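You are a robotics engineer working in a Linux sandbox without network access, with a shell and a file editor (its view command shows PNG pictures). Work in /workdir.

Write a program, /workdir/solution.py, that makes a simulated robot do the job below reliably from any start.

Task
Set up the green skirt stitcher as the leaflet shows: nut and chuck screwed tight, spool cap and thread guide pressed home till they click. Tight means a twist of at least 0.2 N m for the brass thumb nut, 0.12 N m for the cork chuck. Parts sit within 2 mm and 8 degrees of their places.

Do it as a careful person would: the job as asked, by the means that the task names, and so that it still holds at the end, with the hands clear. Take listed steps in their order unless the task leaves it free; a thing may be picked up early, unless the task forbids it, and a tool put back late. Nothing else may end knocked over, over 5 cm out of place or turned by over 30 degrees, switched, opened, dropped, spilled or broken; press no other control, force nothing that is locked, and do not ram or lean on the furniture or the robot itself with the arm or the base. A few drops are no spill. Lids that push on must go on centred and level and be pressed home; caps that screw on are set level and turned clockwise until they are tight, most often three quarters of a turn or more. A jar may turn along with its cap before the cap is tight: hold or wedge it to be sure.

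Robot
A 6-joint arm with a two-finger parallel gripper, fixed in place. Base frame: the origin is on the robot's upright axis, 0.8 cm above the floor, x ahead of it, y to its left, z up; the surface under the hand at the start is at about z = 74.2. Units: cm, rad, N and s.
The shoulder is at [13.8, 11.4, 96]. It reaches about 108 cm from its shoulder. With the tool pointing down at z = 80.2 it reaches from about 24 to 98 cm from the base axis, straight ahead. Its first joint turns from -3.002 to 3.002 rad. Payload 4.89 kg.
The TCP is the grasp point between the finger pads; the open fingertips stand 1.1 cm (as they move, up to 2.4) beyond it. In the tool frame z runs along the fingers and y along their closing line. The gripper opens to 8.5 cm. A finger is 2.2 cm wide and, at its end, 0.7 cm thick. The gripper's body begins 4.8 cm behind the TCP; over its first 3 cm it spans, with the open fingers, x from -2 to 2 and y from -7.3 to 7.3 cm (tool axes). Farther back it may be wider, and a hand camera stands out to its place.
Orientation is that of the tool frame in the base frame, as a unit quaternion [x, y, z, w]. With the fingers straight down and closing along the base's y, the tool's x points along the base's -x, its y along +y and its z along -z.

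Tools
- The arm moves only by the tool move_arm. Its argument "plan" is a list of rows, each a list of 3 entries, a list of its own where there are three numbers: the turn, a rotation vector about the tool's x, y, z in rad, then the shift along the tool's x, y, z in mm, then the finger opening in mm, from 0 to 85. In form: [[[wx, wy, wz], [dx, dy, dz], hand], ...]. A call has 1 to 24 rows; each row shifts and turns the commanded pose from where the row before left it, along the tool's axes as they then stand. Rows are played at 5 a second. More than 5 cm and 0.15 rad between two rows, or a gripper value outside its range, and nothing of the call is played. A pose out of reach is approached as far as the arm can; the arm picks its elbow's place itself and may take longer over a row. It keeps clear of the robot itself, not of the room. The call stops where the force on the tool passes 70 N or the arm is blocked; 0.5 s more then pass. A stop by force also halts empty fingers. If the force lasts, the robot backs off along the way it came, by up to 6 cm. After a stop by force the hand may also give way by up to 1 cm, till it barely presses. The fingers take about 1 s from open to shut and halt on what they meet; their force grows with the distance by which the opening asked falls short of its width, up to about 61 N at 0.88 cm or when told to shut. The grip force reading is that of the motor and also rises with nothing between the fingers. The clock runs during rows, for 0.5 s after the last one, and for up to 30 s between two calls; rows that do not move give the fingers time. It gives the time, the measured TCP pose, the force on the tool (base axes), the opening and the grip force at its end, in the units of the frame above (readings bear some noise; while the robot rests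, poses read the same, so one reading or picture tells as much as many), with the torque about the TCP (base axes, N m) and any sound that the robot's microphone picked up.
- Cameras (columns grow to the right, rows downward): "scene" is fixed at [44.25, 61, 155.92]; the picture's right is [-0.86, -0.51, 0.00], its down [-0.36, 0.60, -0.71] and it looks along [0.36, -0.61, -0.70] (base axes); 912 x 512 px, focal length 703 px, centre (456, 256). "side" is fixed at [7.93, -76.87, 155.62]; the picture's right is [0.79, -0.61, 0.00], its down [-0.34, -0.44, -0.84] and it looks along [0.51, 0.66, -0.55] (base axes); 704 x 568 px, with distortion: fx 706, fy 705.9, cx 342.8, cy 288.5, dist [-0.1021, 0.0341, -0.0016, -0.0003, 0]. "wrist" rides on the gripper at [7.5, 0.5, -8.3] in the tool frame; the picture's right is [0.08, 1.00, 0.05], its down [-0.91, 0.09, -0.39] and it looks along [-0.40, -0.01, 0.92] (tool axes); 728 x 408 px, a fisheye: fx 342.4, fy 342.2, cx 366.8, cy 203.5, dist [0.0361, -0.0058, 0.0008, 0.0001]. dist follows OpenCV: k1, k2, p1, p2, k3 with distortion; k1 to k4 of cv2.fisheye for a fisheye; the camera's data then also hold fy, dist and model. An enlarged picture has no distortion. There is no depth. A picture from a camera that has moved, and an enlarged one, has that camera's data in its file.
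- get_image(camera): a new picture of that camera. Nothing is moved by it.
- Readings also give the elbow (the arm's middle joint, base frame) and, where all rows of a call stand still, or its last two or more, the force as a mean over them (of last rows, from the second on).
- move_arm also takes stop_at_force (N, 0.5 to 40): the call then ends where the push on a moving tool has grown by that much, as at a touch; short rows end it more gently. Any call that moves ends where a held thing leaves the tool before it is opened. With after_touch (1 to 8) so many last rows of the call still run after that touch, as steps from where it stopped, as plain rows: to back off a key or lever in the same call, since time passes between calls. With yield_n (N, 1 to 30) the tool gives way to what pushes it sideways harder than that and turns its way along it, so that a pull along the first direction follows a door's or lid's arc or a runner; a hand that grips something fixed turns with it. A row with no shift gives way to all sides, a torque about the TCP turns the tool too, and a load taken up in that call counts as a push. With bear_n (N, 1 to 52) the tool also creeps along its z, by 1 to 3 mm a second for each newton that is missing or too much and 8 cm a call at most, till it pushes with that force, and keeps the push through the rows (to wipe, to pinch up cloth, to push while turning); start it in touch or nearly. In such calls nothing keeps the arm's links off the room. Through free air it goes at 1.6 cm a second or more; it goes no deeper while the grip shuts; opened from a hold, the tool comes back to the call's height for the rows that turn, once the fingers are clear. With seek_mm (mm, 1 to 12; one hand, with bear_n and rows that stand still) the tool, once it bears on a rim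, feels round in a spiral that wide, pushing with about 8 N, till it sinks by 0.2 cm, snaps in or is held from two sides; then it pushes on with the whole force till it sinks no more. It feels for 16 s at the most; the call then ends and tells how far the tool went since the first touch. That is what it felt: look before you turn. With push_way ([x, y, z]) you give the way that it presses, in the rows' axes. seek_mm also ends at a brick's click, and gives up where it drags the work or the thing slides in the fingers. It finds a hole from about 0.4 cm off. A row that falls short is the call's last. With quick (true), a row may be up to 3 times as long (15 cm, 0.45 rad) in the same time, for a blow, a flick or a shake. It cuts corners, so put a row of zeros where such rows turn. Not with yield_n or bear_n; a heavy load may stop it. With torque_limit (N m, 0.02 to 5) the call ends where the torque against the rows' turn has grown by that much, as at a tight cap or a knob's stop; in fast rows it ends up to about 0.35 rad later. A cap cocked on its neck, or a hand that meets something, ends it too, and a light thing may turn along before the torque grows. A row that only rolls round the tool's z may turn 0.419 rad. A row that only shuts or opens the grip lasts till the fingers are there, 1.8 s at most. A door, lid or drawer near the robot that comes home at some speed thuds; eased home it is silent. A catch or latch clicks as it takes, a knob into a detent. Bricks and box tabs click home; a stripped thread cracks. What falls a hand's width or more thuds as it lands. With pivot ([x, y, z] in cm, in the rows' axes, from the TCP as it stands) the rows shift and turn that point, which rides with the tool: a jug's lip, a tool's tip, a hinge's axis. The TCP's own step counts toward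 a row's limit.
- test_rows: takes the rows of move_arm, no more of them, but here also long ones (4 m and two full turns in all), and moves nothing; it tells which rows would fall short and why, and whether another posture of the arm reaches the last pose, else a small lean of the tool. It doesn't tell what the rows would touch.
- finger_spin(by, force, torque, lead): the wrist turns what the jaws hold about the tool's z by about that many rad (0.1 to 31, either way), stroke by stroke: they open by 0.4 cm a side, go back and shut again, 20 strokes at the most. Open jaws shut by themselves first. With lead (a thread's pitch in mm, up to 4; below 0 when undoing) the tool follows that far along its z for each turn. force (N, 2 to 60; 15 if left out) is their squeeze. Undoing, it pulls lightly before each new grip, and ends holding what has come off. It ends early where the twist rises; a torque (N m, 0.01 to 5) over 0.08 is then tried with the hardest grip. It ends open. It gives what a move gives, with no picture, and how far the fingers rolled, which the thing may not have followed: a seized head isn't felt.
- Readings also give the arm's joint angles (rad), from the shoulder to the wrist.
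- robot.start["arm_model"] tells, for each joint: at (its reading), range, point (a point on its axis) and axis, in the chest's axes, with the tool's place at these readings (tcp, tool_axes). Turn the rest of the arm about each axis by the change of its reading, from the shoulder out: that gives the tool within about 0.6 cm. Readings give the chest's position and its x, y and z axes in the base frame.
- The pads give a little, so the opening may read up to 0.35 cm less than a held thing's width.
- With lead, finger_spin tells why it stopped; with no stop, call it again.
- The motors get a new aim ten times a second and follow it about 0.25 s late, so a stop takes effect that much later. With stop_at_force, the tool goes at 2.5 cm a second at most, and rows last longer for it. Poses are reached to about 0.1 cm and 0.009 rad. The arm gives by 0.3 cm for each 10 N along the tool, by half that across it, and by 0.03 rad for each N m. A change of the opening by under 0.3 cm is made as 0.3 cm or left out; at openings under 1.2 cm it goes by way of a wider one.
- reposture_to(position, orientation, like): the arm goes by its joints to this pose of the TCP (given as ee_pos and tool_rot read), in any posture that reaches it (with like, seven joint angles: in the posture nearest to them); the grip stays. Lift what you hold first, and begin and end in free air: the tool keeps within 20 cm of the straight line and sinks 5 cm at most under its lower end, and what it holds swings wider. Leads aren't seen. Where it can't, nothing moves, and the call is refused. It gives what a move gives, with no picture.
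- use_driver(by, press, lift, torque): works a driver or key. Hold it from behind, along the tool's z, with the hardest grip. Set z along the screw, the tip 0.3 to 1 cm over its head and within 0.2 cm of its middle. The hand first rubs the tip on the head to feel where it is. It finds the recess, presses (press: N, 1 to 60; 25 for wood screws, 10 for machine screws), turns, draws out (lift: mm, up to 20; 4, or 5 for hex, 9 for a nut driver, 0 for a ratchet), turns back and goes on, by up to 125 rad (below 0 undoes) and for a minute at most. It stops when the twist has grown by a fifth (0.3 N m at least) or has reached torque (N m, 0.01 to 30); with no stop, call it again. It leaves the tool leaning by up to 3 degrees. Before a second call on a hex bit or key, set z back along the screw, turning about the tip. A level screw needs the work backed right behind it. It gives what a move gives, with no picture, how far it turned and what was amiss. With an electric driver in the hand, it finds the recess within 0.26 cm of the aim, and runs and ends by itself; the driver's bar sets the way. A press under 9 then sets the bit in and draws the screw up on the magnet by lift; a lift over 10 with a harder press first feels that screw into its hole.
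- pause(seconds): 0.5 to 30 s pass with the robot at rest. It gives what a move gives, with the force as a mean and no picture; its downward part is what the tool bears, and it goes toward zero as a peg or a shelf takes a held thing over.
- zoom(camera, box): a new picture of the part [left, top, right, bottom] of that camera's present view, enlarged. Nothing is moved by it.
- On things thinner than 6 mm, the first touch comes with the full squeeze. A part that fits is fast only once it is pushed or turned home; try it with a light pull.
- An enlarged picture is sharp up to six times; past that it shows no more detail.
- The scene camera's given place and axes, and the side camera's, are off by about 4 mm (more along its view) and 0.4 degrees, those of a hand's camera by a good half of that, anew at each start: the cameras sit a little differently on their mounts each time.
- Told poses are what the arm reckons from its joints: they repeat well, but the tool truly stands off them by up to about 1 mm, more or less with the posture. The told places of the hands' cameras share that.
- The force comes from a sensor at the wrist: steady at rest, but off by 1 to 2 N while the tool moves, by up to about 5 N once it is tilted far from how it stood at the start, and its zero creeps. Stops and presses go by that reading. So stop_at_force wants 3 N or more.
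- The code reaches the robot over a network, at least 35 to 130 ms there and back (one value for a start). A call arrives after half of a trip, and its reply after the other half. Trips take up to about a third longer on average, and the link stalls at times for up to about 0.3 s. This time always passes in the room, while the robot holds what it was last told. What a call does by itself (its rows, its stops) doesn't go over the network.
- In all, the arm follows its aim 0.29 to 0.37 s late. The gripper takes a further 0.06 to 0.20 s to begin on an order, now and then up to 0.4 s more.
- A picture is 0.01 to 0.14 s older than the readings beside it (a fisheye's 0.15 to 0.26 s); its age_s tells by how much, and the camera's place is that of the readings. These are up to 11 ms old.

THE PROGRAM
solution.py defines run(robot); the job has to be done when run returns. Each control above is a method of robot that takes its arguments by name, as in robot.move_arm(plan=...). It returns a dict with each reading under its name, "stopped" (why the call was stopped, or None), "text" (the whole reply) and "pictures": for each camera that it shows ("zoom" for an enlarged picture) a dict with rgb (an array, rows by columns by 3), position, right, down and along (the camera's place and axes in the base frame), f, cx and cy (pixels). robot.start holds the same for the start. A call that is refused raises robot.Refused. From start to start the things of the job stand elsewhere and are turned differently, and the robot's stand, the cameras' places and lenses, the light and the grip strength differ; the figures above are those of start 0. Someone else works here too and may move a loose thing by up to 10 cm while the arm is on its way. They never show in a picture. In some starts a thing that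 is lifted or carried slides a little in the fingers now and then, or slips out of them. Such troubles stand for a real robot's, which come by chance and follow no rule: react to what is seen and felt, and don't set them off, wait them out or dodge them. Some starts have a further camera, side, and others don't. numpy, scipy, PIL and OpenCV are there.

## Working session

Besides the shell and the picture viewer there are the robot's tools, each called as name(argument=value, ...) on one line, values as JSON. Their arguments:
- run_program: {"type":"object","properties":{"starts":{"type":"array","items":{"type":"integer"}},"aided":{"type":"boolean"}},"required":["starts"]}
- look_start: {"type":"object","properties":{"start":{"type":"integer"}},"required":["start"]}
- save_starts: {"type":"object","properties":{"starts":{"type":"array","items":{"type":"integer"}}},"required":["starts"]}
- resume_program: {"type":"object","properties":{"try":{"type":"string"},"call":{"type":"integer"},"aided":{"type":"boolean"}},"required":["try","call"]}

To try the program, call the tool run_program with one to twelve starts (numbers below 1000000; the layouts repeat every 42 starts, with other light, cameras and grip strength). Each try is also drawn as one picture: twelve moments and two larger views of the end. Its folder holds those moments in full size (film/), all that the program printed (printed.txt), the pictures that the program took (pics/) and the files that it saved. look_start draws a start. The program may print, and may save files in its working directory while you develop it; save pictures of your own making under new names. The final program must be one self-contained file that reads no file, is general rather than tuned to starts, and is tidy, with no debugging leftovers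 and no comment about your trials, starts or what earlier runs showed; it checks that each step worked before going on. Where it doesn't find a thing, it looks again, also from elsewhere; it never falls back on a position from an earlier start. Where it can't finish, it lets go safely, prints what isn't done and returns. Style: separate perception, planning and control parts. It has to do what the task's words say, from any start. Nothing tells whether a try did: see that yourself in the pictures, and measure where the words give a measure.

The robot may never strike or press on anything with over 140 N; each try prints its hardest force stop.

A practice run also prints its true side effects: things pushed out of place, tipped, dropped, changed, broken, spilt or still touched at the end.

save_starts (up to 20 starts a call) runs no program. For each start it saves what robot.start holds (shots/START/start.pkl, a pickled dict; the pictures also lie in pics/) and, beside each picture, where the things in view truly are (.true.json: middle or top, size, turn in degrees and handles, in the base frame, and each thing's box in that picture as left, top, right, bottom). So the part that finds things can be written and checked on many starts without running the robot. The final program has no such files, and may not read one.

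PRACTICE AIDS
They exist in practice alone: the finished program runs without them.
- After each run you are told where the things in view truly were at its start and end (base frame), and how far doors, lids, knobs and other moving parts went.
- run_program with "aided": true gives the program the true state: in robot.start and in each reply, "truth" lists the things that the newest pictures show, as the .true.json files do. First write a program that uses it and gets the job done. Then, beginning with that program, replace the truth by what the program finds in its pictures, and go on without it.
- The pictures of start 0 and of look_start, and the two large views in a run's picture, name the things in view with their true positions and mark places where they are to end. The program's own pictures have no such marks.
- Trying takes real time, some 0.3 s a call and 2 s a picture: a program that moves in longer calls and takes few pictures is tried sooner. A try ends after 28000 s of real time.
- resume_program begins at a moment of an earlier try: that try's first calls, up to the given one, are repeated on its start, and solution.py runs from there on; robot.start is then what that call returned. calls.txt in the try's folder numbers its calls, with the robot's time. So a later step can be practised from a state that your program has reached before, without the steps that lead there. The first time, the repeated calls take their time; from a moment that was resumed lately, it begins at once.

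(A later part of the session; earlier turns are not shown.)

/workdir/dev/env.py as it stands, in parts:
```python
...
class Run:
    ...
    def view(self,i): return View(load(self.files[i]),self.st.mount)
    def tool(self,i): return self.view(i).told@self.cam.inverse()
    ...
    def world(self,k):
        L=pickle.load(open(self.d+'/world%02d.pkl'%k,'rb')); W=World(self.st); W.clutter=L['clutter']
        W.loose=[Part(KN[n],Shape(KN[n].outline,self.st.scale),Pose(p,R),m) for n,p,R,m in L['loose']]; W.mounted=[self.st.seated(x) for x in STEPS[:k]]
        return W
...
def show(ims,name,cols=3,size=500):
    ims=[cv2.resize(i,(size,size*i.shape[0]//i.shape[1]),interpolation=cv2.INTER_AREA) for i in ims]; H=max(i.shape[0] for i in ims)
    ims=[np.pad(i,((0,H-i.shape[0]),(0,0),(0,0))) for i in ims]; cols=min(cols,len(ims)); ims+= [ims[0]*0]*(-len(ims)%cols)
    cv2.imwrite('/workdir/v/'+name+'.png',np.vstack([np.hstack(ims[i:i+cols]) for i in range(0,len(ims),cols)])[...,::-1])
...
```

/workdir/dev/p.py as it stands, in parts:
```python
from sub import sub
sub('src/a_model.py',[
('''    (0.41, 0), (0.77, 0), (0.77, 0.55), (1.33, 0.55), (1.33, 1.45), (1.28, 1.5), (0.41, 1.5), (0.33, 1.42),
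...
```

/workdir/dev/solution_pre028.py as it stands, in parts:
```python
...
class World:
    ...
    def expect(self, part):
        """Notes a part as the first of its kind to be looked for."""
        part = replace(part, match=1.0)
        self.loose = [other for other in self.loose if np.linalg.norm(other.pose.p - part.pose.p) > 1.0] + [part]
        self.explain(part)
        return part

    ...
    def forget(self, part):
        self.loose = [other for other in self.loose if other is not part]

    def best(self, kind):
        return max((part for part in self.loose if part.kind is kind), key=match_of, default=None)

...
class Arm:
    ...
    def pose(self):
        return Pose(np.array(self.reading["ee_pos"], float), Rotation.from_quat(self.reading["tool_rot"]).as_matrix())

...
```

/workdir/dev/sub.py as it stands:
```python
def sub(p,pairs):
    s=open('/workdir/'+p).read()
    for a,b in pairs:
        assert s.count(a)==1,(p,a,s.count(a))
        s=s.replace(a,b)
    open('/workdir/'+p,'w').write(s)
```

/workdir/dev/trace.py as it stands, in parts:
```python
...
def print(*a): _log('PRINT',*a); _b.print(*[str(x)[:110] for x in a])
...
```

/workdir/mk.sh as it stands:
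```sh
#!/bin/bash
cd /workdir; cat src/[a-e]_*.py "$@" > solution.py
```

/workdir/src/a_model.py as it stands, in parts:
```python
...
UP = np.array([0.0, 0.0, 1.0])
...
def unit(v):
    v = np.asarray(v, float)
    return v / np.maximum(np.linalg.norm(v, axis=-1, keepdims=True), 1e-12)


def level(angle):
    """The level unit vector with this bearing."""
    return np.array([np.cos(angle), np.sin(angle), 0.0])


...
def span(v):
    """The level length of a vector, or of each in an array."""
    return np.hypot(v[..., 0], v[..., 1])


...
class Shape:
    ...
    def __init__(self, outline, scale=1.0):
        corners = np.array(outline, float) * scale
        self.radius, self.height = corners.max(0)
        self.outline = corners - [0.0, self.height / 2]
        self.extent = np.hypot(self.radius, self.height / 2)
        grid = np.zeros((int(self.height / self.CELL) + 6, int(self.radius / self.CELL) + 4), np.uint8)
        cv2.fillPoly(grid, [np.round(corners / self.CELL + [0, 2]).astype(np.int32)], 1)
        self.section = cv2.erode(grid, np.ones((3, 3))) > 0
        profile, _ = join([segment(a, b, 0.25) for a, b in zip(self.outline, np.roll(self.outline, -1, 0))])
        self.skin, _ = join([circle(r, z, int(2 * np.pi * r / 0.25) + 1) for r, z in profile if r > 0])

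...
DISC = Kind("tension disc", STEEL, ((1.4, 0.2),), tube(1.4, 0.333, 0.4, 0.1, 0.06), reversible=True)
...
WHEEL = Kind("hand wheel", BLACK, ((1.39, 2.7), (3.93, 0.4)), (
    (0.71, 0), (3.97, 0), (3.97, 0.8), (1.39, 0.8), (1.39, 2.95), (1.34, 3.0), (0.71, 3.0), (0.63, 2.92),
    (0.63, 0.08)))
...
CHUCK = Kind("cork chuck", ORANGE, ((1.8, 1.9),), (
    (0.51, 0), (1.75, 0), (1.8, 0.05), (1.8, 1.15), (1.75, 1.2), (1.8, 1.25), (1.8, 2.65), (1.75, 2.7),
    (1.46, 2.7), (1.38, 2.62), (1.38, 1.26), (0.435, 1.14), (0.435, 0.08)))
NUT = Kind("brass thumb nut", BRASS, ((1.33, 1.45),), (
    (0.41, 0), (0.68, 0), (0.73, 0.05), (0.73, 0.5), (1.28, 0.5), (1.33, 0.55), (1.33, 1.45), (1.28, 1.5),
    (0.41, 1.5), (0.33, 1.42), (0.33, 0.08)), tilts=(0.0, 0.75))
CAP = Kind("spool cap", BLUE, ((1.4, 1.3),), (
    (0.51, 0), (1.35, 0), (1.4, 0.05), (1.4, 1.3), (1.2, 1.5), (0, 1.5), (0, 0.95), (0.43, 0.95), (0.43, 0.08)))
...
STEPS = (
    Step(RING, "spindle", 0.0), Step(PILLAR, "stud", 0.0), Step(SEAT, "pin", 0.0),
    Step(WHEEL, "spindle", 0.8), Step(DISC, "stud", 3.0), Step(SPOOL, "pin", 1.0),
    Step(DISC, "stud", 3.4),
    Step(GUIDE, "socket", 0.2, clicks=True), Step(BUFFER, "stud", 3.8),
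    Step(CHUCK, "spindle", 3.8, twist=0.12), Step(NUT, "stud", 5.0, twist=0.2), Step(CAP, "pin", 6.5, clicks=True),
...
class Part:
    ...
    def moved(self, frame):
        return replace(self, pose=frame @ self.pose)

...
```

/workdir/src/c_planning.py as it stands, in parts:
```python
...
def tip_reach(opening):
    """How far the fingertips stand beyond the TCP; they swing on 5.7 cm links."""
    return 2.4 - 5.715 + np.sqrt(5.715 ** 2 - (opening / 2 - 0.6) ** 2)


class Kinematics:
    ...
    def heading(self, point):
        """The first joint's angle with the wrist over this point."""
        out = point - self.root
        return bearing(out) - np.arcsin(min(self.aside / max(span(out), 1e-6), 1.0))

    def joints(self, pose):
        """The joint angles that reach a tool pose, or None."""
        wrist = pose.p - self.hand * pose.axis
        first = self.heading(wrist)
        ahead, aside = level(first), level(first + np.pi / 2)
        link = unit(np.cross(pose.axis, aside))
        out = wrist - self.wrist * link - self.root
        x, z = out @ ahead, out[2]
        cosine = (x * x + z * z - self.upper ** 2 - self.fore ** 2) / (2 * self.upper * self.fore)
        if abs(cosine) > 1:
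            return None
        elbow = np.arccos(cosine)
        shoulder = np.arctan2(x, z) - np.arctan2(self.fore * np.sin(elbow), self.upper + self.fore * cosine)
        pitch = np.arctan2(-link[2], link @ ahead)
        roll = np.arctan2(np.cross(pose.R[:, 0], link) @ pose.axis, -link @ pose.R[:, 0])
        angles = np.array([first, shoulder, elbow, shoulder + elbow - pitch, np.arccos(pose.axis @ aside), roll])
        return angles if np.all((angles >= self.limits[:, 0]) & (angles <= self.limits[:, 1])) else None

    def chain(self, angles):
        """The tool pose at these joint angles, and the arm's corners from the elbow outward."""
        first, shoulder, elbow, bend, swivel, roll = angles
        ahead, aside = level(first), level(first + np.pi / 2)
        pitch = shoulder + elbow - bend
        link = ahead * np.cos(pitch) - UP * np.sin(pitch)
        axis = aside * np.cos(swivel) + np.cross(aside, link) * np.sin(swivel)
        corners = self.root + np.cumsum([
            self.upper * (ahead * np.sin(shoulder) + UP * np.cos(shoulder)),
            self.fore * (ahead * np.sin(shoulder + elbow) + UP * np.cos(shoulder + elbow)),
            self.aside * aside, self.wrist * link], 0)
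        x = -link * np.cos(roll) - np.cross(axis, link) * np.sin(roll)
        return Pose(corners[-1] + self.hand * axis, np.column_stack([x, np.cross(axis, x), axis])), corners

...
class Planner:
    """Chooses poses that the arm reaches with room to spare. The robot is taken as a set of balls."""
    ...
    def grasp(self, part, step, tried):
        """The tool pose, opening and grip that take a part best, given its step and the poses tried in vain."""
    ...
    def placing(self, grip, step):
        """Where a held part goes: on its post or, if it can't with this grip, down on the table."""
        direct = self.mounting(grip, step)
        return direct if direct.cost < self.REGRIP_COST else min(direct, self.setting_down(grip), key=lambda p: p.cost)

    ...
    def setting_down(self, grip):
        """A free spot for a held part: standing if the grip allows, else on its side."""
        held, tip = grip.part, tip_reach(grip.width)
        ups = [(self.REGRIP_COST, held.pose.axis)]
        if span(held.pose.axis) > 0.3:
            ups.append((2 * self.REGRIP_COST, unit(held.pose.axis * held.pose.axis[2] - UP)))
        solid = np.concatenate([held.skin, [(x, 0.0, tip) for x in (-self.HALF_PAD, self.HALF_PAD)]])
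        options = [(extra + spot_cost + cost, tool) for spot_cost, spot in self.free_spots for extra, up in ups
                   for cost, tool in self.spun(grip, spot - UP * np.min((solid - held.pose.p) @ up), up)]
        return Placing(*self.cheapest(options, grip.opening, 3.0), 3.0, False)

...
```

```bash
cd /workdir/dev && export OMP_NUM_THREADS=1 && python - <<'E'
from sub import sub
sub('src/c_planning.py',[('''        """A free spot for a held part: standing if the grip allows, else on its side."""
        held, tip = grip.part, tip_reach(grip.width)
        ups = [(self.REGRIP_COST, held.pose.axis)]
        if span(held.pose.axis) > 0.3:
            ups.append((2 * self.REGRIP_COST, unit(held.pose.axis * held.pose.axis[2] - UP)))
''','''        """A free spot for a held part: as the grip allows, standing, tilted so that it rights itself, or lying."""
        held, axis, tip = grip.part, grip.part.pose.axis, tip_reach(grip.width)
        ups = [(self.REGRIP_COST, axis)]
        if span(axis) > 0.3:
            side, tilt = unit(axis * axis[2] - UP), 0.8 * held.shape.tipping
            ups += [(1.5 * self.REGRIP_COST, axis * np.cos(tilt) + side * np.sin(tilt)), (2.2 * self.REGRIP_COST, side)]
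'''),
('''        first = self.heading(wrist)
        ahead, aside = level(first), level(first + np.pi / 2)
        link = unit''','''        waist = self.heading(wrist)
        ahead, aside = level(waist), level(waist + np.pi / 2)
        link = unit'''),
('np.array([first, shoulder,','np.array([waist, shoulder,'),
('''        first, shoulder, elbow, bend, swivel, roll = angles
        ahead, aside = level(first), level(first + np.pi / 2)''','''        waist, shoulder, elbow, bend, swivel, roll = angles
        ahead, aside = level(waist), level(waist + np.pi / 2)''')])
sub('src/a_model.py',[('''        self.extent = np.hypot(self.radius, self.height / 2)
''','''        self.extent = np.hypot(self.radius, self.height / 2)
        self.tipping = np.arctan2(corners[corners[:, 1] == 0, 0].max(), self.height / 2)
''')])
E
cd .. && ./mk.sh && cd dev && cat > t20.py <<'E'
from env import *
import time
np.set_printoptions(precision=2)
def case(s,k,kind,p,ax=UP):
    R=Run(22,s); W=R.world(k); part=R.part(kind,p,unit(ax)); b=W.best(kind)
    if b: W.forget(b)
    part=W.expect(part); P=Planner(R.kin,R.cam,W)
    t=time.time(); tool,op,grip=P.grasp(part,STEPS[k],[]); W.forget(part); P=Planner(R.kin,R.cam,W); pl=P.placing(grip,STEPS[k])
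    h=grip.part.moved(pl.tool)
    print(kind.name,'tilt %.0f'%np.degrees(part.tilt),"chosen",op,tool.axis,grip.width,'->',pl.on_post,'cost %.2f tilt %.0f'%(pl.cost,np.degrees(h.tilt)),'low %.2f'%(h.lowest-R.st.table),pl.tool.axis,'%.1fs'%(time.time()-t))
case(48,4,DISC,[60.85,34.01,75.69])
case(61,6,DISC,[76.61,14.57,74.55])
case(61,3,WHEEL,[82.09,10.5,76.33],[.3,-.58,-.75])
case(61,3,WHEEL,[82.66,9.44,75.76],[0,0.001,-1])
case(61,9,CHUCK,[82.66,9.44,75.7],[0,0.001,-1])
case(61,9,CHUCK,[82.66,9.44,76.1],[0,1,0])
case(61,11,CAP,[82.66,9.44,75.1],[0,0.001,-1])
case(61,10,NUT,[82.66,9.44,75.1],[0,0.001,-1])
case(61,10,NUT,[82.66,9.44,75.6],[0,1,0])
E
python t20.py; cat env.py | head -40
```

```text
tension disc tilt 0 chosen 3.706889849188457 [-0.4   0.58 -0.71] 2.606889849188457 -> True cost 0.99 tilt 0 low 4.48 [-0.68 -0.18 -0.71] 2.7s
tension disc tilt 0 chosen 3.8386279436173196 [ 0.33  0.2  -0.92] 2.7386279436173195 -> True cost 0.32 tilt 0 low 5.09 [-0.38 -0.1  -0.92] 2.4s
hand wheel tilt 139 chosen 8.5 [-0.37  0.72 -0.58] 7.68771987029719 -> False cost 4.94 tilt 55 low -0.06 [ 0.47  0.13 -0.87] 3.7s
hand wheel tilt 180 chosen 8.5 [-0.25 -0.77 -0.58] 7.68771987029719 -> False cost 7.23 tilt 90 low -0.00 [ 0.56  0.15 -0.81] 4.0s
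import glob, json, pickle, sys, os
import numpy as np
np.set_printoptions(suppress=True,linewidth=200)
for f in sorted(glob.glob('/workdir/src/[a-e]_*.py')): exec(compile(open(f).read(),f,'exec'))
from lib0 import montage
def load(path):
    p=json.load(open(path[:-4]+'.json')); p['rgb']=cv2.imread(path)[...,::-1].copy(); return p
def rundir(s,n=None): return sorted(glob.glob(f'/workdir/runs/{"*" if n is None else "%03d"%n}_start{s}'))[-1]
def zooms(d): return [load(f) for f in sorted(glob.glob(d+'/pics/*_zoom.png'),key=lambda f:int(os.path.basename(f).split('_')[0]))]
def dots(im,px,col=(0,255,0),r=6):
    for p in px:
        if np.abs(p).max()<5000: cv2.circle(im,(int(p[0]*8),int(p[1]*8)),r,col,-1,cv2.LINE_AA,3)
    return im
def dataset(s,n=14):
    d=rundir(s,n); L=pickle.load(open(d+'/log.pkl','rb')); st=Stitcher(L['values']); z=[View(p,st.mount) for p in zooms(d)]
    return L,st,z[:9],[z[9+3*i:12+3*i] for i in range(8)],[z[33+3*i:36+3*i] for i in range(len(L['order']))]
def cloudmap(st,P,k=9,top=12):
    Q=st.pose.inward(P); Q[:,2]=P[:,2]-st.table; Q=Q[np.argsort(Q[:,2])]
    im=np.full((76*k,130*k,3),255,np.uint8); c=cv2.applyColorMap((np.sqrt(np.clip(Q[:,2]/top,0,1))*255).astype(np.uint8)[:,None],cv2.COLORMAP_TURBO)[:,0,::-1]
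    for q,cc in zip(Q,c): cv2.circle(im,(int((q[0]+65)*k),int((40-q[1])*k)),1,tuple(int(x) for x in cc),-1)
    return im
KN={k.name:k for k in KINDS}
class Run:
    def __init__(self,n,s):
        self.d=rundir(s,n); self.files=sorted(glob.glob(self.d+'/pics/*_zoom.png'),key=lambda f:int(os.path.basename(f).split('_')[0]))
        L=pickle.load(open(sorted(glob.glob(self.d+'/world*.pkl'))[0],'rb')); self.st=Stitcher(L['values']); self.white=L['white']; self.kin=Kinematics(L['start']); self.cam=Pose(*L['camera'])
    def view(self,i): return View(load(self.files[i]),self.st.mount)
    def tool(self,i): return self.view(i).told@self.cam.inverse()
    def scan(self,i,lenient=False): return Scan([self.view(i+k) for k in range(3)],self.st,self.white,lenient)
    def world(self,k):
        L=pickle.load(open(self.d+'/world%02d.pkl'%k,'rb')); W=World(self.st); W.clutter=L['clutter']
        W.loose=[Part(KN[n],Shape(KN[n].outline,self.st.scale),Pose(p,R),m) for n,p,R,m in L['loose']]; W.mounted=[self.st.seated(x) for x in STEPS[:k]]
        return W
    def part(self,kind,p,axis=UP): return Part(kind,Shape(kind.outline,self.st.scale),Pose(np.array(p,float),swing(UP,unit(axis))))
def overlay(v,parts=(),r=6):
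    im=v.rgb.copy()
    for p in parts: dots(im,v.project(p.pose.outward(p.shape.contour(p.pose.inward(v.camera.p))[0])),r=r)
    return im
def show(ims,name,cols=3,size=500):
    ims=[cv2.resize(i,(size,size*i.shape[0]//i.shape[1]),interpolation=cv2.INTER_AREA) for i in ims]; H=max(i.shape[0] for i in ims)Traceback (most recent call last):
  File "/workdir/dev/t20.py", line 15, in <module>
    case(61,9,CHUCK,[82.66,9.44,75.7],[0,0.001,-1])
    ~~~~^^^^^^^^^^^^^^^^^^^^^^^^^^^^^^^^^^^^^^^^^^^
  File "/workdir/dev/t20.py", line 5, in case
    R=Run(22,s); W=R.world(k); part=R.part(kind,p,unit(ax)); b=W.best(kind)
                   ~~~~~~~^^^
  File "/workdir/dev/env.py", line 31, in world
    L=pickle.load(open(self.d+'/world%02d.pkl'%k,'rb')); W=World(self.st); W.clutter=L['clutter']
                  ~~~~^^^^^^^^^^^^^^^^^^^^^^^^^^^^^^^^
FileNotFoundError: [Errno 2] No such file or directory: '/workdir/runs/022_start61/world09.pkl'
```

```bash
cd /workdir/dev && export OMP_NUM_THREADS=1 && sed -i 's/W=R.world(k);/W=R.world(min(k,6));/' t20.py && python t20.py | tail -5; cd ..; awk 'length>120{print FILENAME": "FNR": "length}' src/*.py
```

```text
cork chuck tilt 180 chosen 4.621093070365125 [-0.25 -0.77 -0.58] 3.5210930703651253 -> False cost 7.23 tilt 90 low -0.00 [ 0.56  0.15 -0.81] 2.9s
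cork chuck tilt 90 chosen 4.621093070365125 [-0.   -0.7  -0.71] 3.5210930703651253 -> True cost 1.02 tilt 0 low 5.48 [ 0.71 -0.   -0.7 ] 1.6s
spool cap tilt 180 chosen 3.8386279436173196 [-0.32  0.63 -0.71] 2.7386279436173195 -> False cost 7.61 tilt 90 low 0.19 [ 0.69  0.18 -0.7 ] 1.9s
brass thumb nut tilt 180 chosen 3.701696546436454 [-0.32  0.63 -0.71] 2.601696546436454 -> False cost 7.60 tilt 90 low 0.26 [ 0.69  0.18 -0.7 ] 1.9s
brass thumb nut tilt 90 chosen 3.701696546436454 [-0.   -0.7  -0.71] 2.601696546436454 -> True cost 1.02 tilt 0 low 6.66 [ 0.69  0.18 -0.7 ] 1.8s
```

```bash
cd /workdir && ./mk.sh dev/trace.py && python -c "import ast;ast.parse(open('solution.py').read())"
```

```text
(no output)
```

run_program(starts=[22,23,24,25])

```text
start 22: the program ran to its end; ended at 1088 s after 536 calls; force stops 0; side effects: none; picture: runs/028_start22/film.png
truly, at the start (base frame, cm): spool seat middle [37.6, 36.4, 75.3], turned 177.0 degrees; thread spool middle [65.1, 46.5, 77.4], turned -167.0 degrees; brass pillar middle [70.8, -6.9, 76.2], turned -24.0 degrees; tension disc middle [53.8, 8.3, 76.7], turned -81.0 degrees; tension disc middle [54.6, 2.5, 76.7], turned 97.0 degrees; tension buffer middle [71.1, 26.3, 75.4], turned -22.0 degrees; bronze ring middle [44.4, 31.0, 75.2], turned -5.0 degrees; hand wheel middle [76.1, 47.6, 76.2], turned 51.0 degrees; spool cap middle [44.9, 41.3, 75.5], turned 82.0 degrees; brass thumb nut middle [63.0, 5.0, 76.3], turned 145.0 degrees; thread guide middle [50.5, 0.8, 76.0], turned 176.0 degrees; cork chuck middle [59.0, 54.4, 76.1], turned -79.0 degrees
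truly, at the end (base frame, cm): spool seat middle [60.2, 37.9, 76.8], turned 162.0 degrees; thread spool middle [60.2, 38.0, 79.8], turned -168.0 degrees; brass pillar middle [61.0, 31.8, 77.7], turned 4.0 degrees; tension disc middle [61.0, 31.7, 79.3], turned -104.0 degrees; tension disc middle [61.0, 31.7, 79.6], turned 54.0 degrees; tension buffer middle [61.0, 31.7, 80.4], turned -84.0 degrees; bronze ring middle [62.5, 19.7, 76.7], turned -26.0 degrees; hand wheel middle [62.5, 19.6, 78.5], turned 27.0 degrees; spool cap middle [60.2, 38.0, 83.1], turned 74.0 degrees; brass thumb nut middle [61.0, 31.7, 81.6], turned -166.0 degrees; thread guide middle [63.2, 26.6, 79.2], turned -164.0 degrees; cork chuck middle [62.5, 19.6, 81.1], turned 75.0 degrees; leaflet middle [86.0, 20.3, 87.3], turned -82.0 degrees; parts board middle [61.1, 6.3, 76.0], turned -83.0 degrees
The stitcher is set up.

start 23: the program ran to its end; ended at 1111 s after 539 calls; force stops 0; side effects: none; picture: runs/028_start23/film.png
truly, at the start (base frame, cm): spool seat middle [59.7, 45.8, 74.6], turned 57.0 degrees; thread spool middle [66.2, 50.6, 77.0], turned 167.0 degrees; brass pillar middle [85.4, 27.6, 75.7], turned -80.0 degrees; tension disc middle [62.1, -6.8, 76.2], turned -90.0 degrees; tension disc middle [62.7, -13.6, 76.2], turned 102.0 degrees; tension buffer middle [73.0, -3.7, 75.6], turned -144.0 degrees; bronze ring middle [55.3, 23.1, 74.5], turned -116.0 degrees; hand wheel middle [76.8, 38.8, 75.7], turned 81.0 degrees; spool cap middle [90.4, 39.7, 74.9], turned 132.0 degrees; brass thumb nut middle [86.5, 6.0, 74.9], turned 37.0 degrees; thread guide middle [60.1, 12.9, 74.9], turned -71.0 degrees; cork chuck middle [88.3, 14.1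, 75.5], turned -110.0 degrees; steel washer middle [61.3, -23.4, 76.1], turned 95.0 degrees; yellow disc middle [53.8, -24.0, 76.1], turned 95.0 degrees; red disc middle [68.8, -22.8, 76.1], turned 95.0 degrees; peg board middle [61.9, -23.4, 75.3], turned -85.0 degrees
truly, at the end (base frame, cm): spool seat middle [75.6, 29.2, 76.3], turned 28.0 degrees; thread spool middle [75.6, 29.2, 79.8], turned 150.0 degrees; brass pillar middle [75.3, 22.0, 77.4], turned -72.0 degrees; tension disc middle [75.3, 22.0, 79.6], turned -69.0 degrees; tension disc middle [75.3, 22.0, 79.2], turned 85.0 degrees; tension buffer middle [75.3, 22.0, 80.4], turned -141.0 degrees; bronze ring middle [74.7, 8.0, 76.2], turned -177.0 degrees; hand wheel middle [74.7, 8.0, 78.2], turned 58.0 degrees; spool cap middle [75.6, 29.2, 83.5], turned 130.0 degrees; brass thumb nut middle [75.3, 22.0, 81.9], turned 29.0 degrees; thread guide middle [76.8, 15.8, 79.1], turned -166.0 degrees; cork chuck middle [74.7, 8.0, 81.3], turned -31.0 degrees; leaflet middle [103.7, 16.0, 86.4], turned -91.0 degrees; parts board middle [70.3, -9.4, 75.4], turned -85.0 degrees
The stitcher is set up.

start 24: the program ran to its end; ended at 1088 s after 537 calls; force stops 0; side effects: none; picture: runs/028_start24/film.png
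truly, at the start (base frame, cm): spool seat middle [39.7, 51.4, 74.7], turned -118.0 degrees; thread spool middle [61.0, 59.2, 76.9], turned 39.0 degrees; brass pillar middle [53.7, 15.1, 75.6], turned -89.0 degrees; tension disc middle [61.6, 10.3, 76.1], turned 75.0 degrees; tension disc middle [60.7, 4.1, 76.1], turned 92.0 degrees; tension buffer middle [78.6, 19.2, 74.8], turned -114.0 degrees; bronze ring middle [70.7, 27.9, 74.6], turned 153.0 degrees; hand wheel middle [73.6, 63.1, 75.6], turned 54.0 degrees; spool cap middle [55.9, 48.7, 74.9], turned -160.0 degrees; brass thumb nut middle [39.2, 22.3, 74.9], turned 144.0 degrees; thread guide middle [81.2, 32.4, 75.0], turned -1.0 degrees; cork chuck middle [72.5, 39.5, 75.5], turned -162.0 degrees
truly, at the end (base frame, cm): spool seat middle [60.5, 43.0, 76.2], turned -127.0 degrees; thread spool middle [60.4, 43.0, 79.4], turned 25.0 degrees; brass pillar middle [61.5, 36.5, 77.2], turned -75.0 degrees; tension disc middle [61.5, 36.5, 79.2], turned 97.0 degrees; tension disc middle [61.5, 36.5, 78.9], turned 124.0 degrees; tension buffer middle [61.5, 36.5, 80.0], turned -100.0 degrees; bronze ring middle [63.5, 23.8, 76.1], turned 172.0 degrees; hand wheel middle [63.5, 23.8, 78.0], turned 34.0 degrees; spool cap middle [60.5, 43.0, 82.8], turned 125.0 degrees; brass thumb nut middle [61.5, 36.5, 81.3], turned 102.0 degrees; thread guide middle [64.0, 31.2, 78.8], turned 179.0 degrees; cork chuck middle [63.5, 23.8, 80.8], turned -47.0 degrees; leaflet middle [94.6, 37.8, 88.2], turned -81.0 degrees; parts board middle [68.4, 6.2, 75.4], turned -98.0 degrees; yellow disc middle [46.9, -2.0, 76.2], turned 61.0 degrees; orange wheel middle [55.2, 70.4, 76.0], turned -86.0 degrees
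The stitcher is set up.

start 25: the program ran to its end; ended at 1101 s after 536 calls; force stops 0; side effects: none; picture: runs/028_start25/film.png
truly, at the start (base frame, cm): spool seat middle [61.4, 51.3, 76.3], turned 150.0 degrees; thread spool middle [81.7, 57.8, 78.7], turned 8.0 degrees; brass pillar middle [52.4, 27.0, 77.4], turned -47.0 degrees; tension disc middle [64.5, 5.6, 77.9], turned 131.0 degrees; tension disc middle [67.1, -0.8, 77.9], turned -73.0 degrees; tension buffer middle [90.0, 13.3, 76.4], turned 150.0 degrees; bronze ring middle [49.5, 46.6, 76.2], turned -157.0 degrees; hand wheel middle [86.1, 30.4, 77.4], turned -67.0 degrees; spool cap middle [83.3, 44.9, 76.6], turned -97.0 degrees; brass thumb nut middle [77.9, 53.0, 76.6], turned -107.0 degrees; thread guide middle [84.0, 8.0, 77.5], turned -103.0 degrees; cork chuck middle [64.7, 35.3, 77.2], turned 9.0 degrees
truly, at the end (base frame, cm): spool seat middle [73.1, 44.3, 78.0], turned 144.0 degrees; thread spool middle [73.1, 44.2, 81.5], turned -7.0 degrees; brass pillar middle [74.3, 37.1, 79.1], turned -36.0 degrees; tension disc middle [74.3, 37.1, 80.9], turned 151.0 degrees; tension disc middle [74.3, 37.1, 81.4], turned -44.0 degrees; tension buffer middle [74.3, 37.1, 82.2], turned 166.0 degrees; bronze ring middle [76.5, 23.1, 77.9], turned 176.0 degrees; hand wheel middle [76.5, 23.1, 80.0], turned -65.0 degrees; spool cap middle [73.1, 44.3, 85.3], turned -90.0 degrees; brass thumb nut middle [74.3, 37.1, 83.7], turned 136.0 degrees; thread guide middle [77.0, 31.2, 80.8], turned 179.0 degrees; cork chuck middle [76.5, 23.1, 83.1], turned -108.0 degrees; leaflet middle [107.4, 37.9, 90.1], turned -81.0 degrees; parts board middle [73.3, 5.4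, 77.1], turned -68.0 degrees
The stitcher is set up.
```

```bash
cd /workdir && export OMP_NUM_THREADS=1 && python dev/dig.py 28 | cut -c1-220 | head -120
```

```text
## 028_start22
   573s guide: loc0.75 G(lean0.8 w1.29) again0.70 T(c0.44 lean0.5) hand0.60 post0.66 loc0.66 <snap F[-2.6 -1.5 12.9]> post0.77
   625s buffer: loc0.75 G(lean0.0 w1.66) again0.72 T(c0.11 lean0.0) hand0.34@98 post0.67 loc0.67
   974s cap: loc0.87 G(lean0.0 w2.59) again0.80 T(c0.08 lean0.0) hand0.70 post0.87 loc0.87 <snap F[-2.  -0.6 16.1]> post0.77
    [1019s @120 The stitcher is set up.]
   mins {'loc': 0.64, 'again': 0.65, 'hand': 0.34, 'post': 0.64}
## 028_start23
   564s guide: loc0.55 G(lean0.8 w1.91) again0.59 T(c0.87 lean0.7) hand0.60 post0.67 loc0.67 <snap F[-1.5 -1.7 27.4]> post0.75
   942s cap: loc0.80 G(lean0.2 w2.97) again0.81 T(c0.14 lean0.2) hand0.71 post0.77 loc0.77 <snap F[-1.3 -0.3 26.2]> post0.72
    [993s @120 The stitcher is set up.]
   mins {'loc': 0.55, 'again': 0.59, 'hand': 0.37, 'post': 0.57}
## 028_start24
   557s guide: loc0.76 G(lean0.8 w1.75) again0.69 T(c0.86 lean0.7) hand0.69 post0.69 loc0.69 <snap F[-3.4 -1.3 17.9]> post0.78
   939s cap: loc0.85 G(lean0.0 w2.73) again0.81 T(c0.08 lean0.0) hand0.75 post0.86 loc0.86 <snap F[-2.5 -2.7 47.5]> post0.86
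    [992s @120 The stitcher is set up.]
   mins {'loc': 0.59, 'again': 0.62, 'hand': 0.36, 'post': 0.59}
## 028_start25
   579s guide: loc0.69 G(lean1.0 w1.94) again0.57 T(c0.52 lean0.5) hand0.69 post0.66 loc0.66 <snap F[-0.7 -0.9 16.2]> post0.74
   986s cap: loc0.80 G(lean0.0 w3.01) again0.77 T(c0.08 lean0.0) hand0.78 post0.81 loc0.81 <snap  stopped in row 11: the force on the tool changed by as F[ 0.3 -1.   2. ]> post0.73
    [1036s @120 The stitcher is set up.]
   mins {'loc': 0.59, 'again': 0.57, 'hand': 0.39, 'post': 0.59}
```

View /workdir/runs/028_start22/film.png

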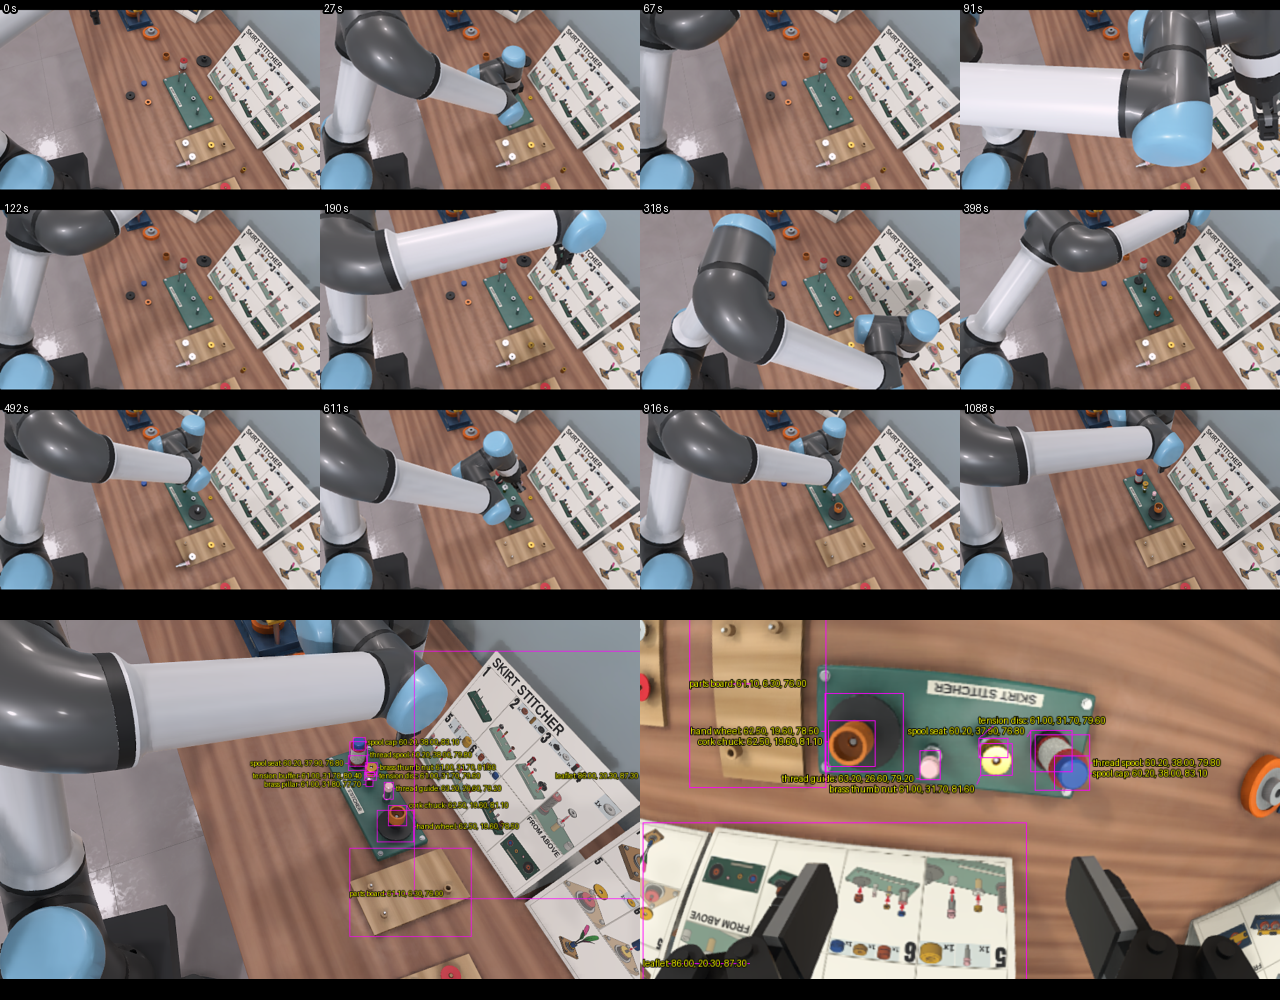

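```bash
cd /workdir && export OMP_NUM_THREADS=1 && for s in 22 23 24 25; do echo "== $s"; grep -E "< twist|< spin|< screw_tight|fing .*torque" runs/028_start$s/log.txt | cut -c1-260; done; echo; grep -n "press_home spool cap" -A22 runs/028_start25/log.txt | cut -c1-200; cd dev; python - <<'E'
from env import *
ims=[]
for s in (22,23,24,25):
    R=Run(28,s)
    ims+=[R.view(i).rgb for i in (12,15)]
print([i.shape for i in ims])
show(ims,'leaf28',cols=4,size=500)
E
```

```text
== 22
 772     . fing 0 {'by': 25, 'lead': 1.0, 'torque': 0.18} t 794.7 [62.42, 19.63, 82.99] F [-0.7, -0.6, -1.4] Tz 0.02 w 4.87 0.0 j6 0.389  15.708 the twist at the wrist rose to the torque asked for
 772    < spin True
 779    < twist 0.63
 783   < screw_tight True
 863     . fing 0 {'by': 25, 'lead': 1.0, 'torque': 0.26} t 915.5 [60.97, 31.72, 83.77] F [-0.1, -1.0, -1.6] Tz 0.02 w 3.57 0.1 j6 2.588  19.548 
 863    < spin False
 923     . fing 0 {'by': 25, 'lead': 1.0, 'torque': 0.26} t 992.4 [60.94, 31.7, 83.83] F [0.4, -0.1, -1.2] Tz 0.03 w 3.63 0.1 j6 2.59  19.548 
 923    < spin False
 964     . fing 0 {'by': 25, 'lead': 1.0, 'torque': 0.26} t 1028.4 [60.93, 31.71, 83.85] F [-0.1, -0.7, -0.6] Tz 0.04 w 3.67 0.1 j6 -0.707  4.695 the twist at the wrist rose to the torque asked for
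 964    < spin True
 970    < twist 0.43
 974   < screw_tight True
== 23
 761     . fing 0 {'by': 25, 'lead': 1.0, 'torque': 0.18} t 825.0 [74.72, 8.01, 83.06] F [0.2, 0.1, -0.6] Tz 0.01 w 5.6 0.1 j6 0.773  17.209 the twist at the wrist rose to the torque asked for
 761    < spin True
 766    < twist 0.58
 770   < screw_tight True
 854     . fing 0 {'by': 25, 'lead': 1.0, 'torque': 0.26} t 946.3 [75.31, 21.96, 84.27] F [-0.2, 0.1, -0.9] Tz 0.02 w 4.16 0.1 j6 2.66  18.5 
 854    < spin False
 907     . fing 0 {'by': 25, 'lead': 1.0, 'torque': 0.26} t 1020.1 [75.32, 21.96, 84.05] F [-0.1, 0.0, -1.1] Tz 0.03 w 4.2 0.0 j6 2.66  18.5 
 907    < spin False
 932     . fing 0 {'by': 25, 'lead': 1.0, 'torque': 0.26} t 1040.9 [75.31, 21.98, 84.21] F [0.0, -0.2, -0.5] Tz 0.04 w 4.16 0.0 j6 -0.12  0.681 the twist at the wrist rose to the torque asked for
 932    < spin True
 938    < twist 0.43
 942   < screw_tight True
== 24
 758     . fing 0 {'by': 25, 'lead': 1.0, 'torque': 0.18} t 819.8 [63.51, 23.81, 82.91] F [0.8, -0.4, 0.8] Tz 0.02 w 5.13 0.1 j6 0.375  16.354 the twist at the wrist rose to the torque asked for
 758    < spin True
 762    < twist 0.54
 766   < screw_tight True
 856     . fing 0 {'by': 25, 'lead': 1.0, 'torque': 0.26} t 944.2 [61.49, 36.47, 83.48] F [0.1, -0.7, 0.5] Tz 0.01 w 3.83 0.0 j6 2.644  18.5 
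 856    < spin False
 920     . fing 0 {'by': 25, 'lead': 1.0, 'torque': 0.26} t 1013.0 [61.46, 36.47, 83.55] F [-0.1, -0.2, 0.6] Tz -0.01 w 3.83 0.0 j6 -0.056  13.474 the twist at the wrist rose to the torque asked for
 920    < spin True
 934    < twist 0.45
 939   < screw_tight True
== 25
 771     . fing 0 {'by': 25, 'lead': 1.0, 'torque': 0.18} t 800.1 [76.5, 23.15, 84.89] F [0.3, -0.6, 1.0] Tz -0.01 w 5.67 0.0 j6 2.587  18.151 
 771    < spin False
 796     . fing 0 {'by': 25, 'lead': 1.0, 'torque': 0.18} t 832.7 [76.46, 23.11, 85.24] F [0.0, -0.3, 1.3] Tz -0.02 w 5.73 0.0 j6 -0.459  2.548 the twist at the wrist rose to the torque asked for
 796    < spin True
 803    < twist 0.74
 807   < screw_tight True
 891     . fing 0 {'by': 25, 'lead': 1.0, 'torque': 0.26} t 956.2 [74.26, 37.17, 85.9] F [0.5, -0.4, 0.4] Tz -0.03 w 4.23 0.1 j6 2.669  18.326 
 891    < spin False
 969     . fing 0 {'by': 25, 'lead': 1.0, 'torque': 0.26} t 1035.1 [74.22, 37.1, 85.95] F [0.5, -1.0, 1.1] Tz -0.03 w 4.29 0.0 j6 -0.316  15.202 the twist at the wrist rose to the torque asked for
 969    < spin True
 982    < twist 0.36
 986   < screw_tight True

708:1021   > press_home spool cap
709-1022    . move 1  t 1083.8 [73.04, 44.34, 91.83] F [-0.1, -1.3, 0.4] Tz -0.04 w 4.08 0.1 j6 -0.089   
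710-1022    . move 1  t 1085.4 [73.12, 44.27, 91.85] F [-0.2, -1.1, 0.3] Tz -0.04 w 0.0 54.0 j6 -0.108   
711-1023    . move 1  t 1086.3 [73.04, 44.45, 90.49] F [0.0, -0.6, 0.9] Tz -0.02 w 0.0 54.7 j6 -0.103   
712-1023    > lower 2.30
713-1025     . move 11 {'stop_at_force': 6.0} t 1089.5 [73.09, 44.43, 88.53] F [0.3, -1.0, 2.0] Tz -0.04 w 0.0 53.3 j6 -0.103 snap  stopped in row 11: the force on the tool changed by as much 
714-1026     . move 2 {'stop_at_force': 6.0} t 1090.6 [73.09, 44.43, 88.52] F [-1.0, -1.6, 7.1] Tz -0.03 w 0.0 79.2 j6 -0.103   
715-1026    < lower 0.00
716-1026    > press 
717-1028     . move 1  t 1091.6 [73.09, 44.43, 88.52] F [-2.0, -2.1, 12.5] Tz -0.02 w 0.0 78.9 j6 -0.103   
718-1029     . move 1  t 1092.5 [73.09, 44.43, 88.52] F [-2.7, -2.3, 16.4] Tz -0.03 w 0.0 78.9 j6 -0.103   
719-1029     . move 1  t 1093.4 [73.08, 44.43, 88.52] F [-2.7, -0.5, 19.6] Tz -0.04 w 0.0 78.3 j6 -0.103   
720-1030     . move 1  t 1094.4 [73.09, 44.44, 88.52] F [-1.5, -1.5, 9.3] Tz -0.03 w 0.0 78.9 j6 -0.103   
721-1031    . move 2  t 1095.5 [73.1, 44.45, 91.2] F [-0.7, -1.2, 0.5] Tz -0.04 w 0.0 53.7 j6 -0.103   
722-1033    . pic 120
723-1033    = found_on_post  -> <cap [73.09 44.33 85.39] ax[0.01 0.01 1.  ] m0.73>
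724-1033   < press_home True
725-1033  > withdraw 
726-1033   > free_hand 
727-1034    . move 2  t 1098.5 [73.09, 44.44, 91.17] F [-0.8, -1.1, 0.3] Tz -0.04 w 1.08 0.0 j6 -0.103   
728-1035    . move 2  t 1099.6 [73.16, 44.44, 94.16] F [-0.5, -0.9, 0.3] Tz -0.05 w 1.08 0.1 j6 -0.103   
729-1036   . move 4  t 1101.3 [74.41, 32.74, 100.62] F [-0.5, -0.6, 0.6] Tz -0.05 w 8.49 0.1 j6 0.003   
730-1036  PRINT The stitcher is set up.
[(728, 728, 3), (728, 728, 3), (728, 728, 3), (728, 728, 3), (728, 728, 3), (728, 728, 3), (728, 728, 3), (728, 728, 3)]
```

View /workdir/v/leaf28.png

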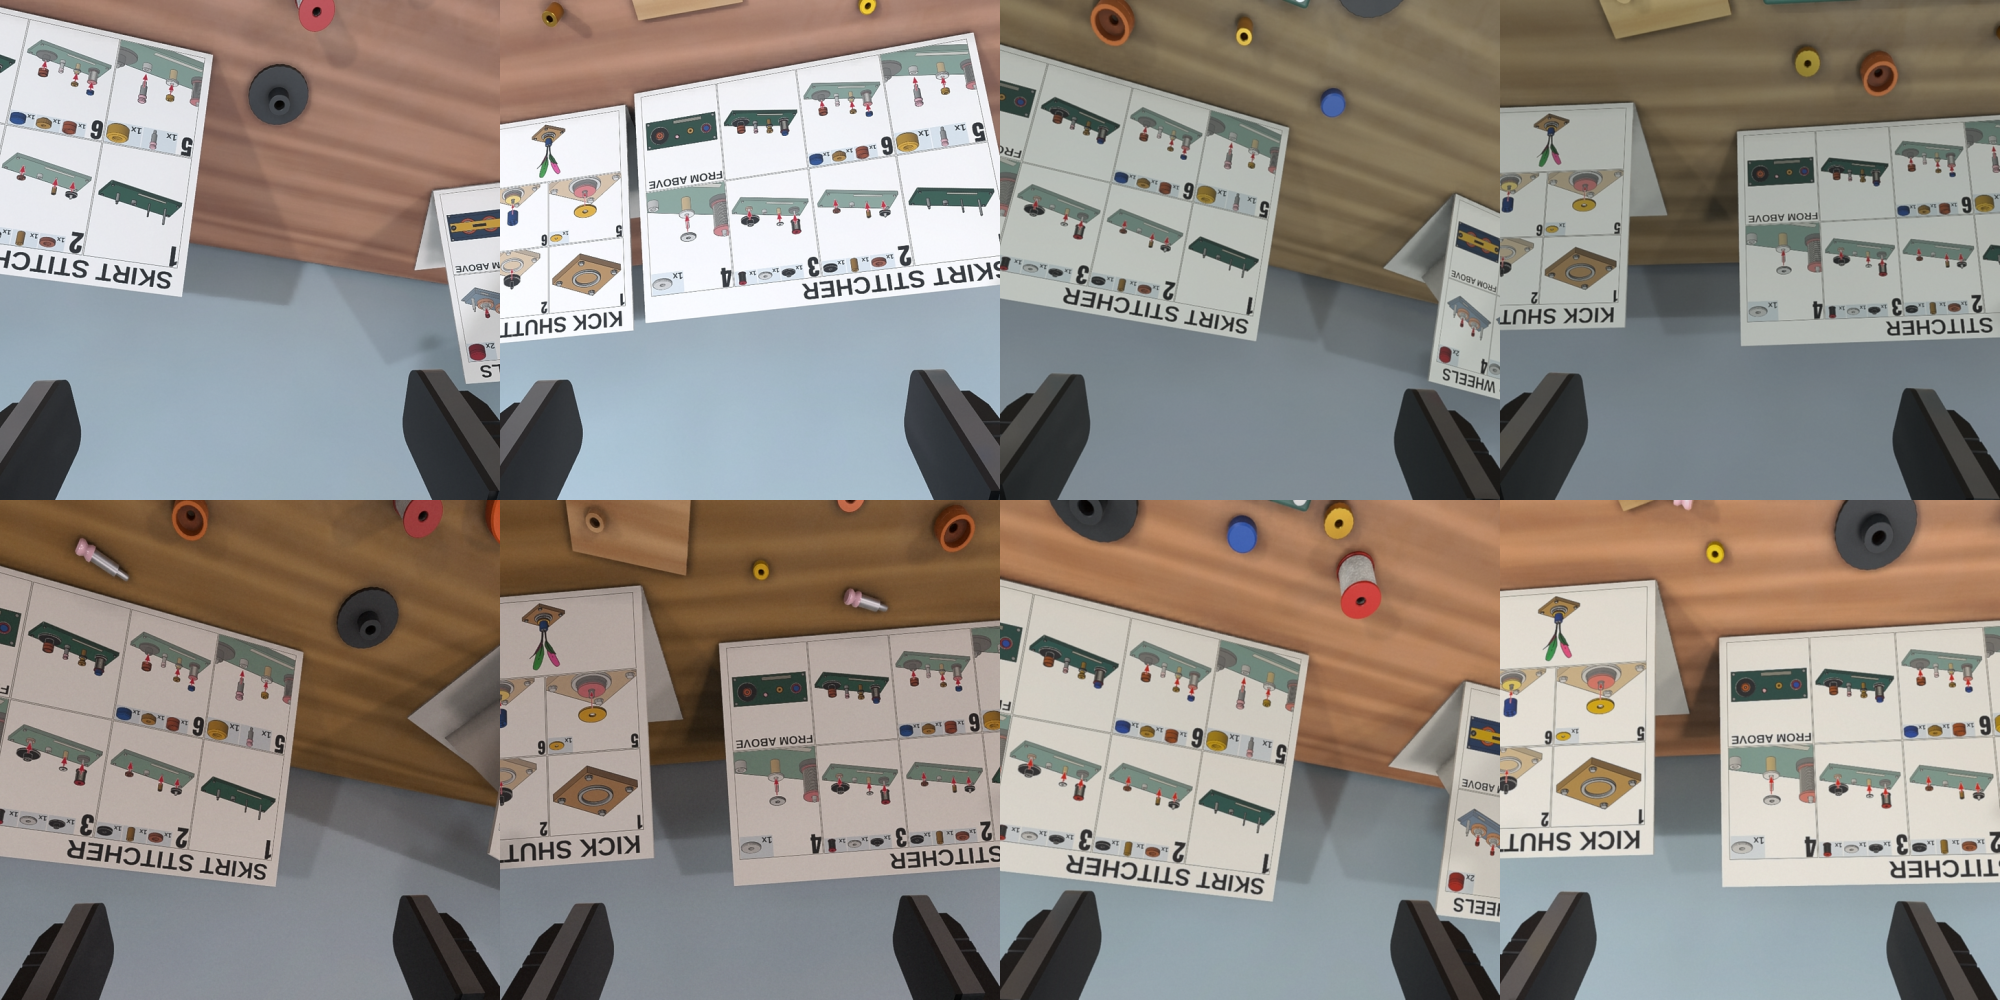

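```bash
cd /workdir && for s in 22 23 24 25; do echo "== $s"; awk '/> twist/{f=1} f{print} /< twist/{f=0}' runs/028_start$s/log.txt | sed -e 's/ *[0-9]* *\. move [0-9]*  t [0-9.]* //' | cut -c1-120 | grep -v close_on; done; grep -h "< twist" runs/0*/log.txt | awk '{print $NF}' | sort -n | tr '\n' ' '; grep -l crack runs/0*/log.txt
```

```text
== 22
 773    > twist 3.33 0.27
[62.54, 19.62, 83.21] F [-0.3, -0.1, -1.6] Tz 0.05 w 3.23 88.7 j6 0.108   
[62.54, 19.62, 83.21] F [-0.5, -0.8, -1.0] Tz 0.09 w 3.23 88.1 j6 0.133   
[62.54, 19.62, 83.21] F [-0.7, -0.9, -1.0] Tz 0.1 w 3.23 88.2 j6 0.157   
[62.54, 19.62, 83.21] F [-0.4, -1.3, -1.1] Tz 0.64 w 3.23 88.3 j6 0.164   
 779    < twist 0.63
 965    > twist 2.46 0.35
[60.94, 31.72, 83.97] F [1.1, 0.1, -1.2] Tz 0.03 w 2.39 74.4 j6 -1.258   
[60.94, 31.72, 83.97] F [-0.6, -0.5, -0.7] Tz 0.46 w 2.39 75.2 j6 -1.251   
 970    < twist 0.43
== 23
 763    > twist 3.82 0.27
[74.73, 8.0, 83.43] F [0.1, 0.5, -0.4] Tz 0.02 w 3.8 78.2 j6 -0.082   
[74.73, 8.0, 83.43] F [0.1, -0.4, -0.8] Tz 0.6 w 3.8 78.0 j6 -0.075   
 766    < twist 0.58
 932    > twist 2.82 0.35
[75.33, 21.96, 84.3] F [0.7, 0.8, -0.6] Tz 0.13 w 2.76 73.1 j6 -0.141   
[75.33, 21.96, 84.29] F [-0.4, 1.3, -0.6] Tz 0.46 w 2.76 73.5 j6 -0.126   
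 938    < twist 0.43
== 24
 759    > twist 3.51 0.27
[63.54, 23.79, 82.91] F [-0.4, -0.4, 0.9] Tz 0.03 w 3.39 91.8 j6 0.18   
[63.54, 23.79, 82.91] F [-0.3, -0.6, 1.0] Tz 0.55 w 3.39 91.2 j6 0.182   
 762    < twist 0.54
 921    > twist 2.59 0.35
[61.52, 36.44, 83.66] F [-4.4, 3.4, 1.7] Tz 0.21 w 2.52 95.5 j6 -0.15   
[61.49, 36.46, 83.67] F [-2.3, -0.7, 0.5] Tz 0.21 w 2.52 95.5 j6 -0.133   
[61.49, 36.45, 83.67] F [-2.1, 3.9, 0.7] Tz 0.22 w 2.52 95.6 j6 -0.11   
[61.49, 36.45, 83.67] F [-3.8, 7.0, 0.7] Tz 0.45 w 2.55 95.3 j6 -0.086   
 934    < twist 0.45
== 25
 798    > twist 3.87 0.27
[76.46, 23.11, 85.26] F [0.6, -0.8, 3.7] Tz -0.02 w 3.75 84.4 j6 0.133   
[76.46, 23.11, 85.26] F [0.2, -0.7, 3.7] Tz 0.15 w 3.75 84.4 j6 0.154   
[76.46, 23.11, 85.26] F [0.0, -1.0, 3.8] Tz 0.15 w 3.75 84.4 j6 0.18   
[76.46, 23.11, 85.26] F [0.5, -0.9, 3.9] Tz 0.14 w 3.75 84.5 j6 0.202   
[76.46, 23.11, 85.26] F [0.8, -0.8, 3.7] Tz 0.74 w 3.75 85.2 j6 0.213   
 803    < twist 0.74
 970    > twist 2.86 0.35
[74.29, 37.12, 86.09] F [-0.4, 1.8, 1.1] Tz 0.08 w 2.88 76.7 j6 0.063   
[74.29, 37.11, 86.08] F [-0.9, 0.5, 0.3] Tz 0.27 w 2.88 76.8 j6 0.077   
[74.29, 37.11, 86.07] F [0.2, -0.1, 0.9] Tz 0.21 w 2.88 76.6 j6 0.101   
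[74.29, 37.11, 86.07] F [0.7, -2.3, 1.1] Tz 0.16 w 2.88 76.5 j6 0.126   
[74.3, 37.11, 86.06] F [0.5, -1.6, 0.6] Tz 0.33 w 2.88 76.0 j6 0.145   
 982    < twist 0.36
False False False False False False True True True True True True True True True True True True True True True True True True True True True True True True 0.32 0.36 0.37 0.37 0.37 0.38 0.40 0.40 0.41 0.42 0.43 0.43 0.43 0.45 0.51 0.52 0.54 0.54 0.54 0.55 0.56 0.57 0.58 0.59 0.63 0.66 0.66 0.74 
```

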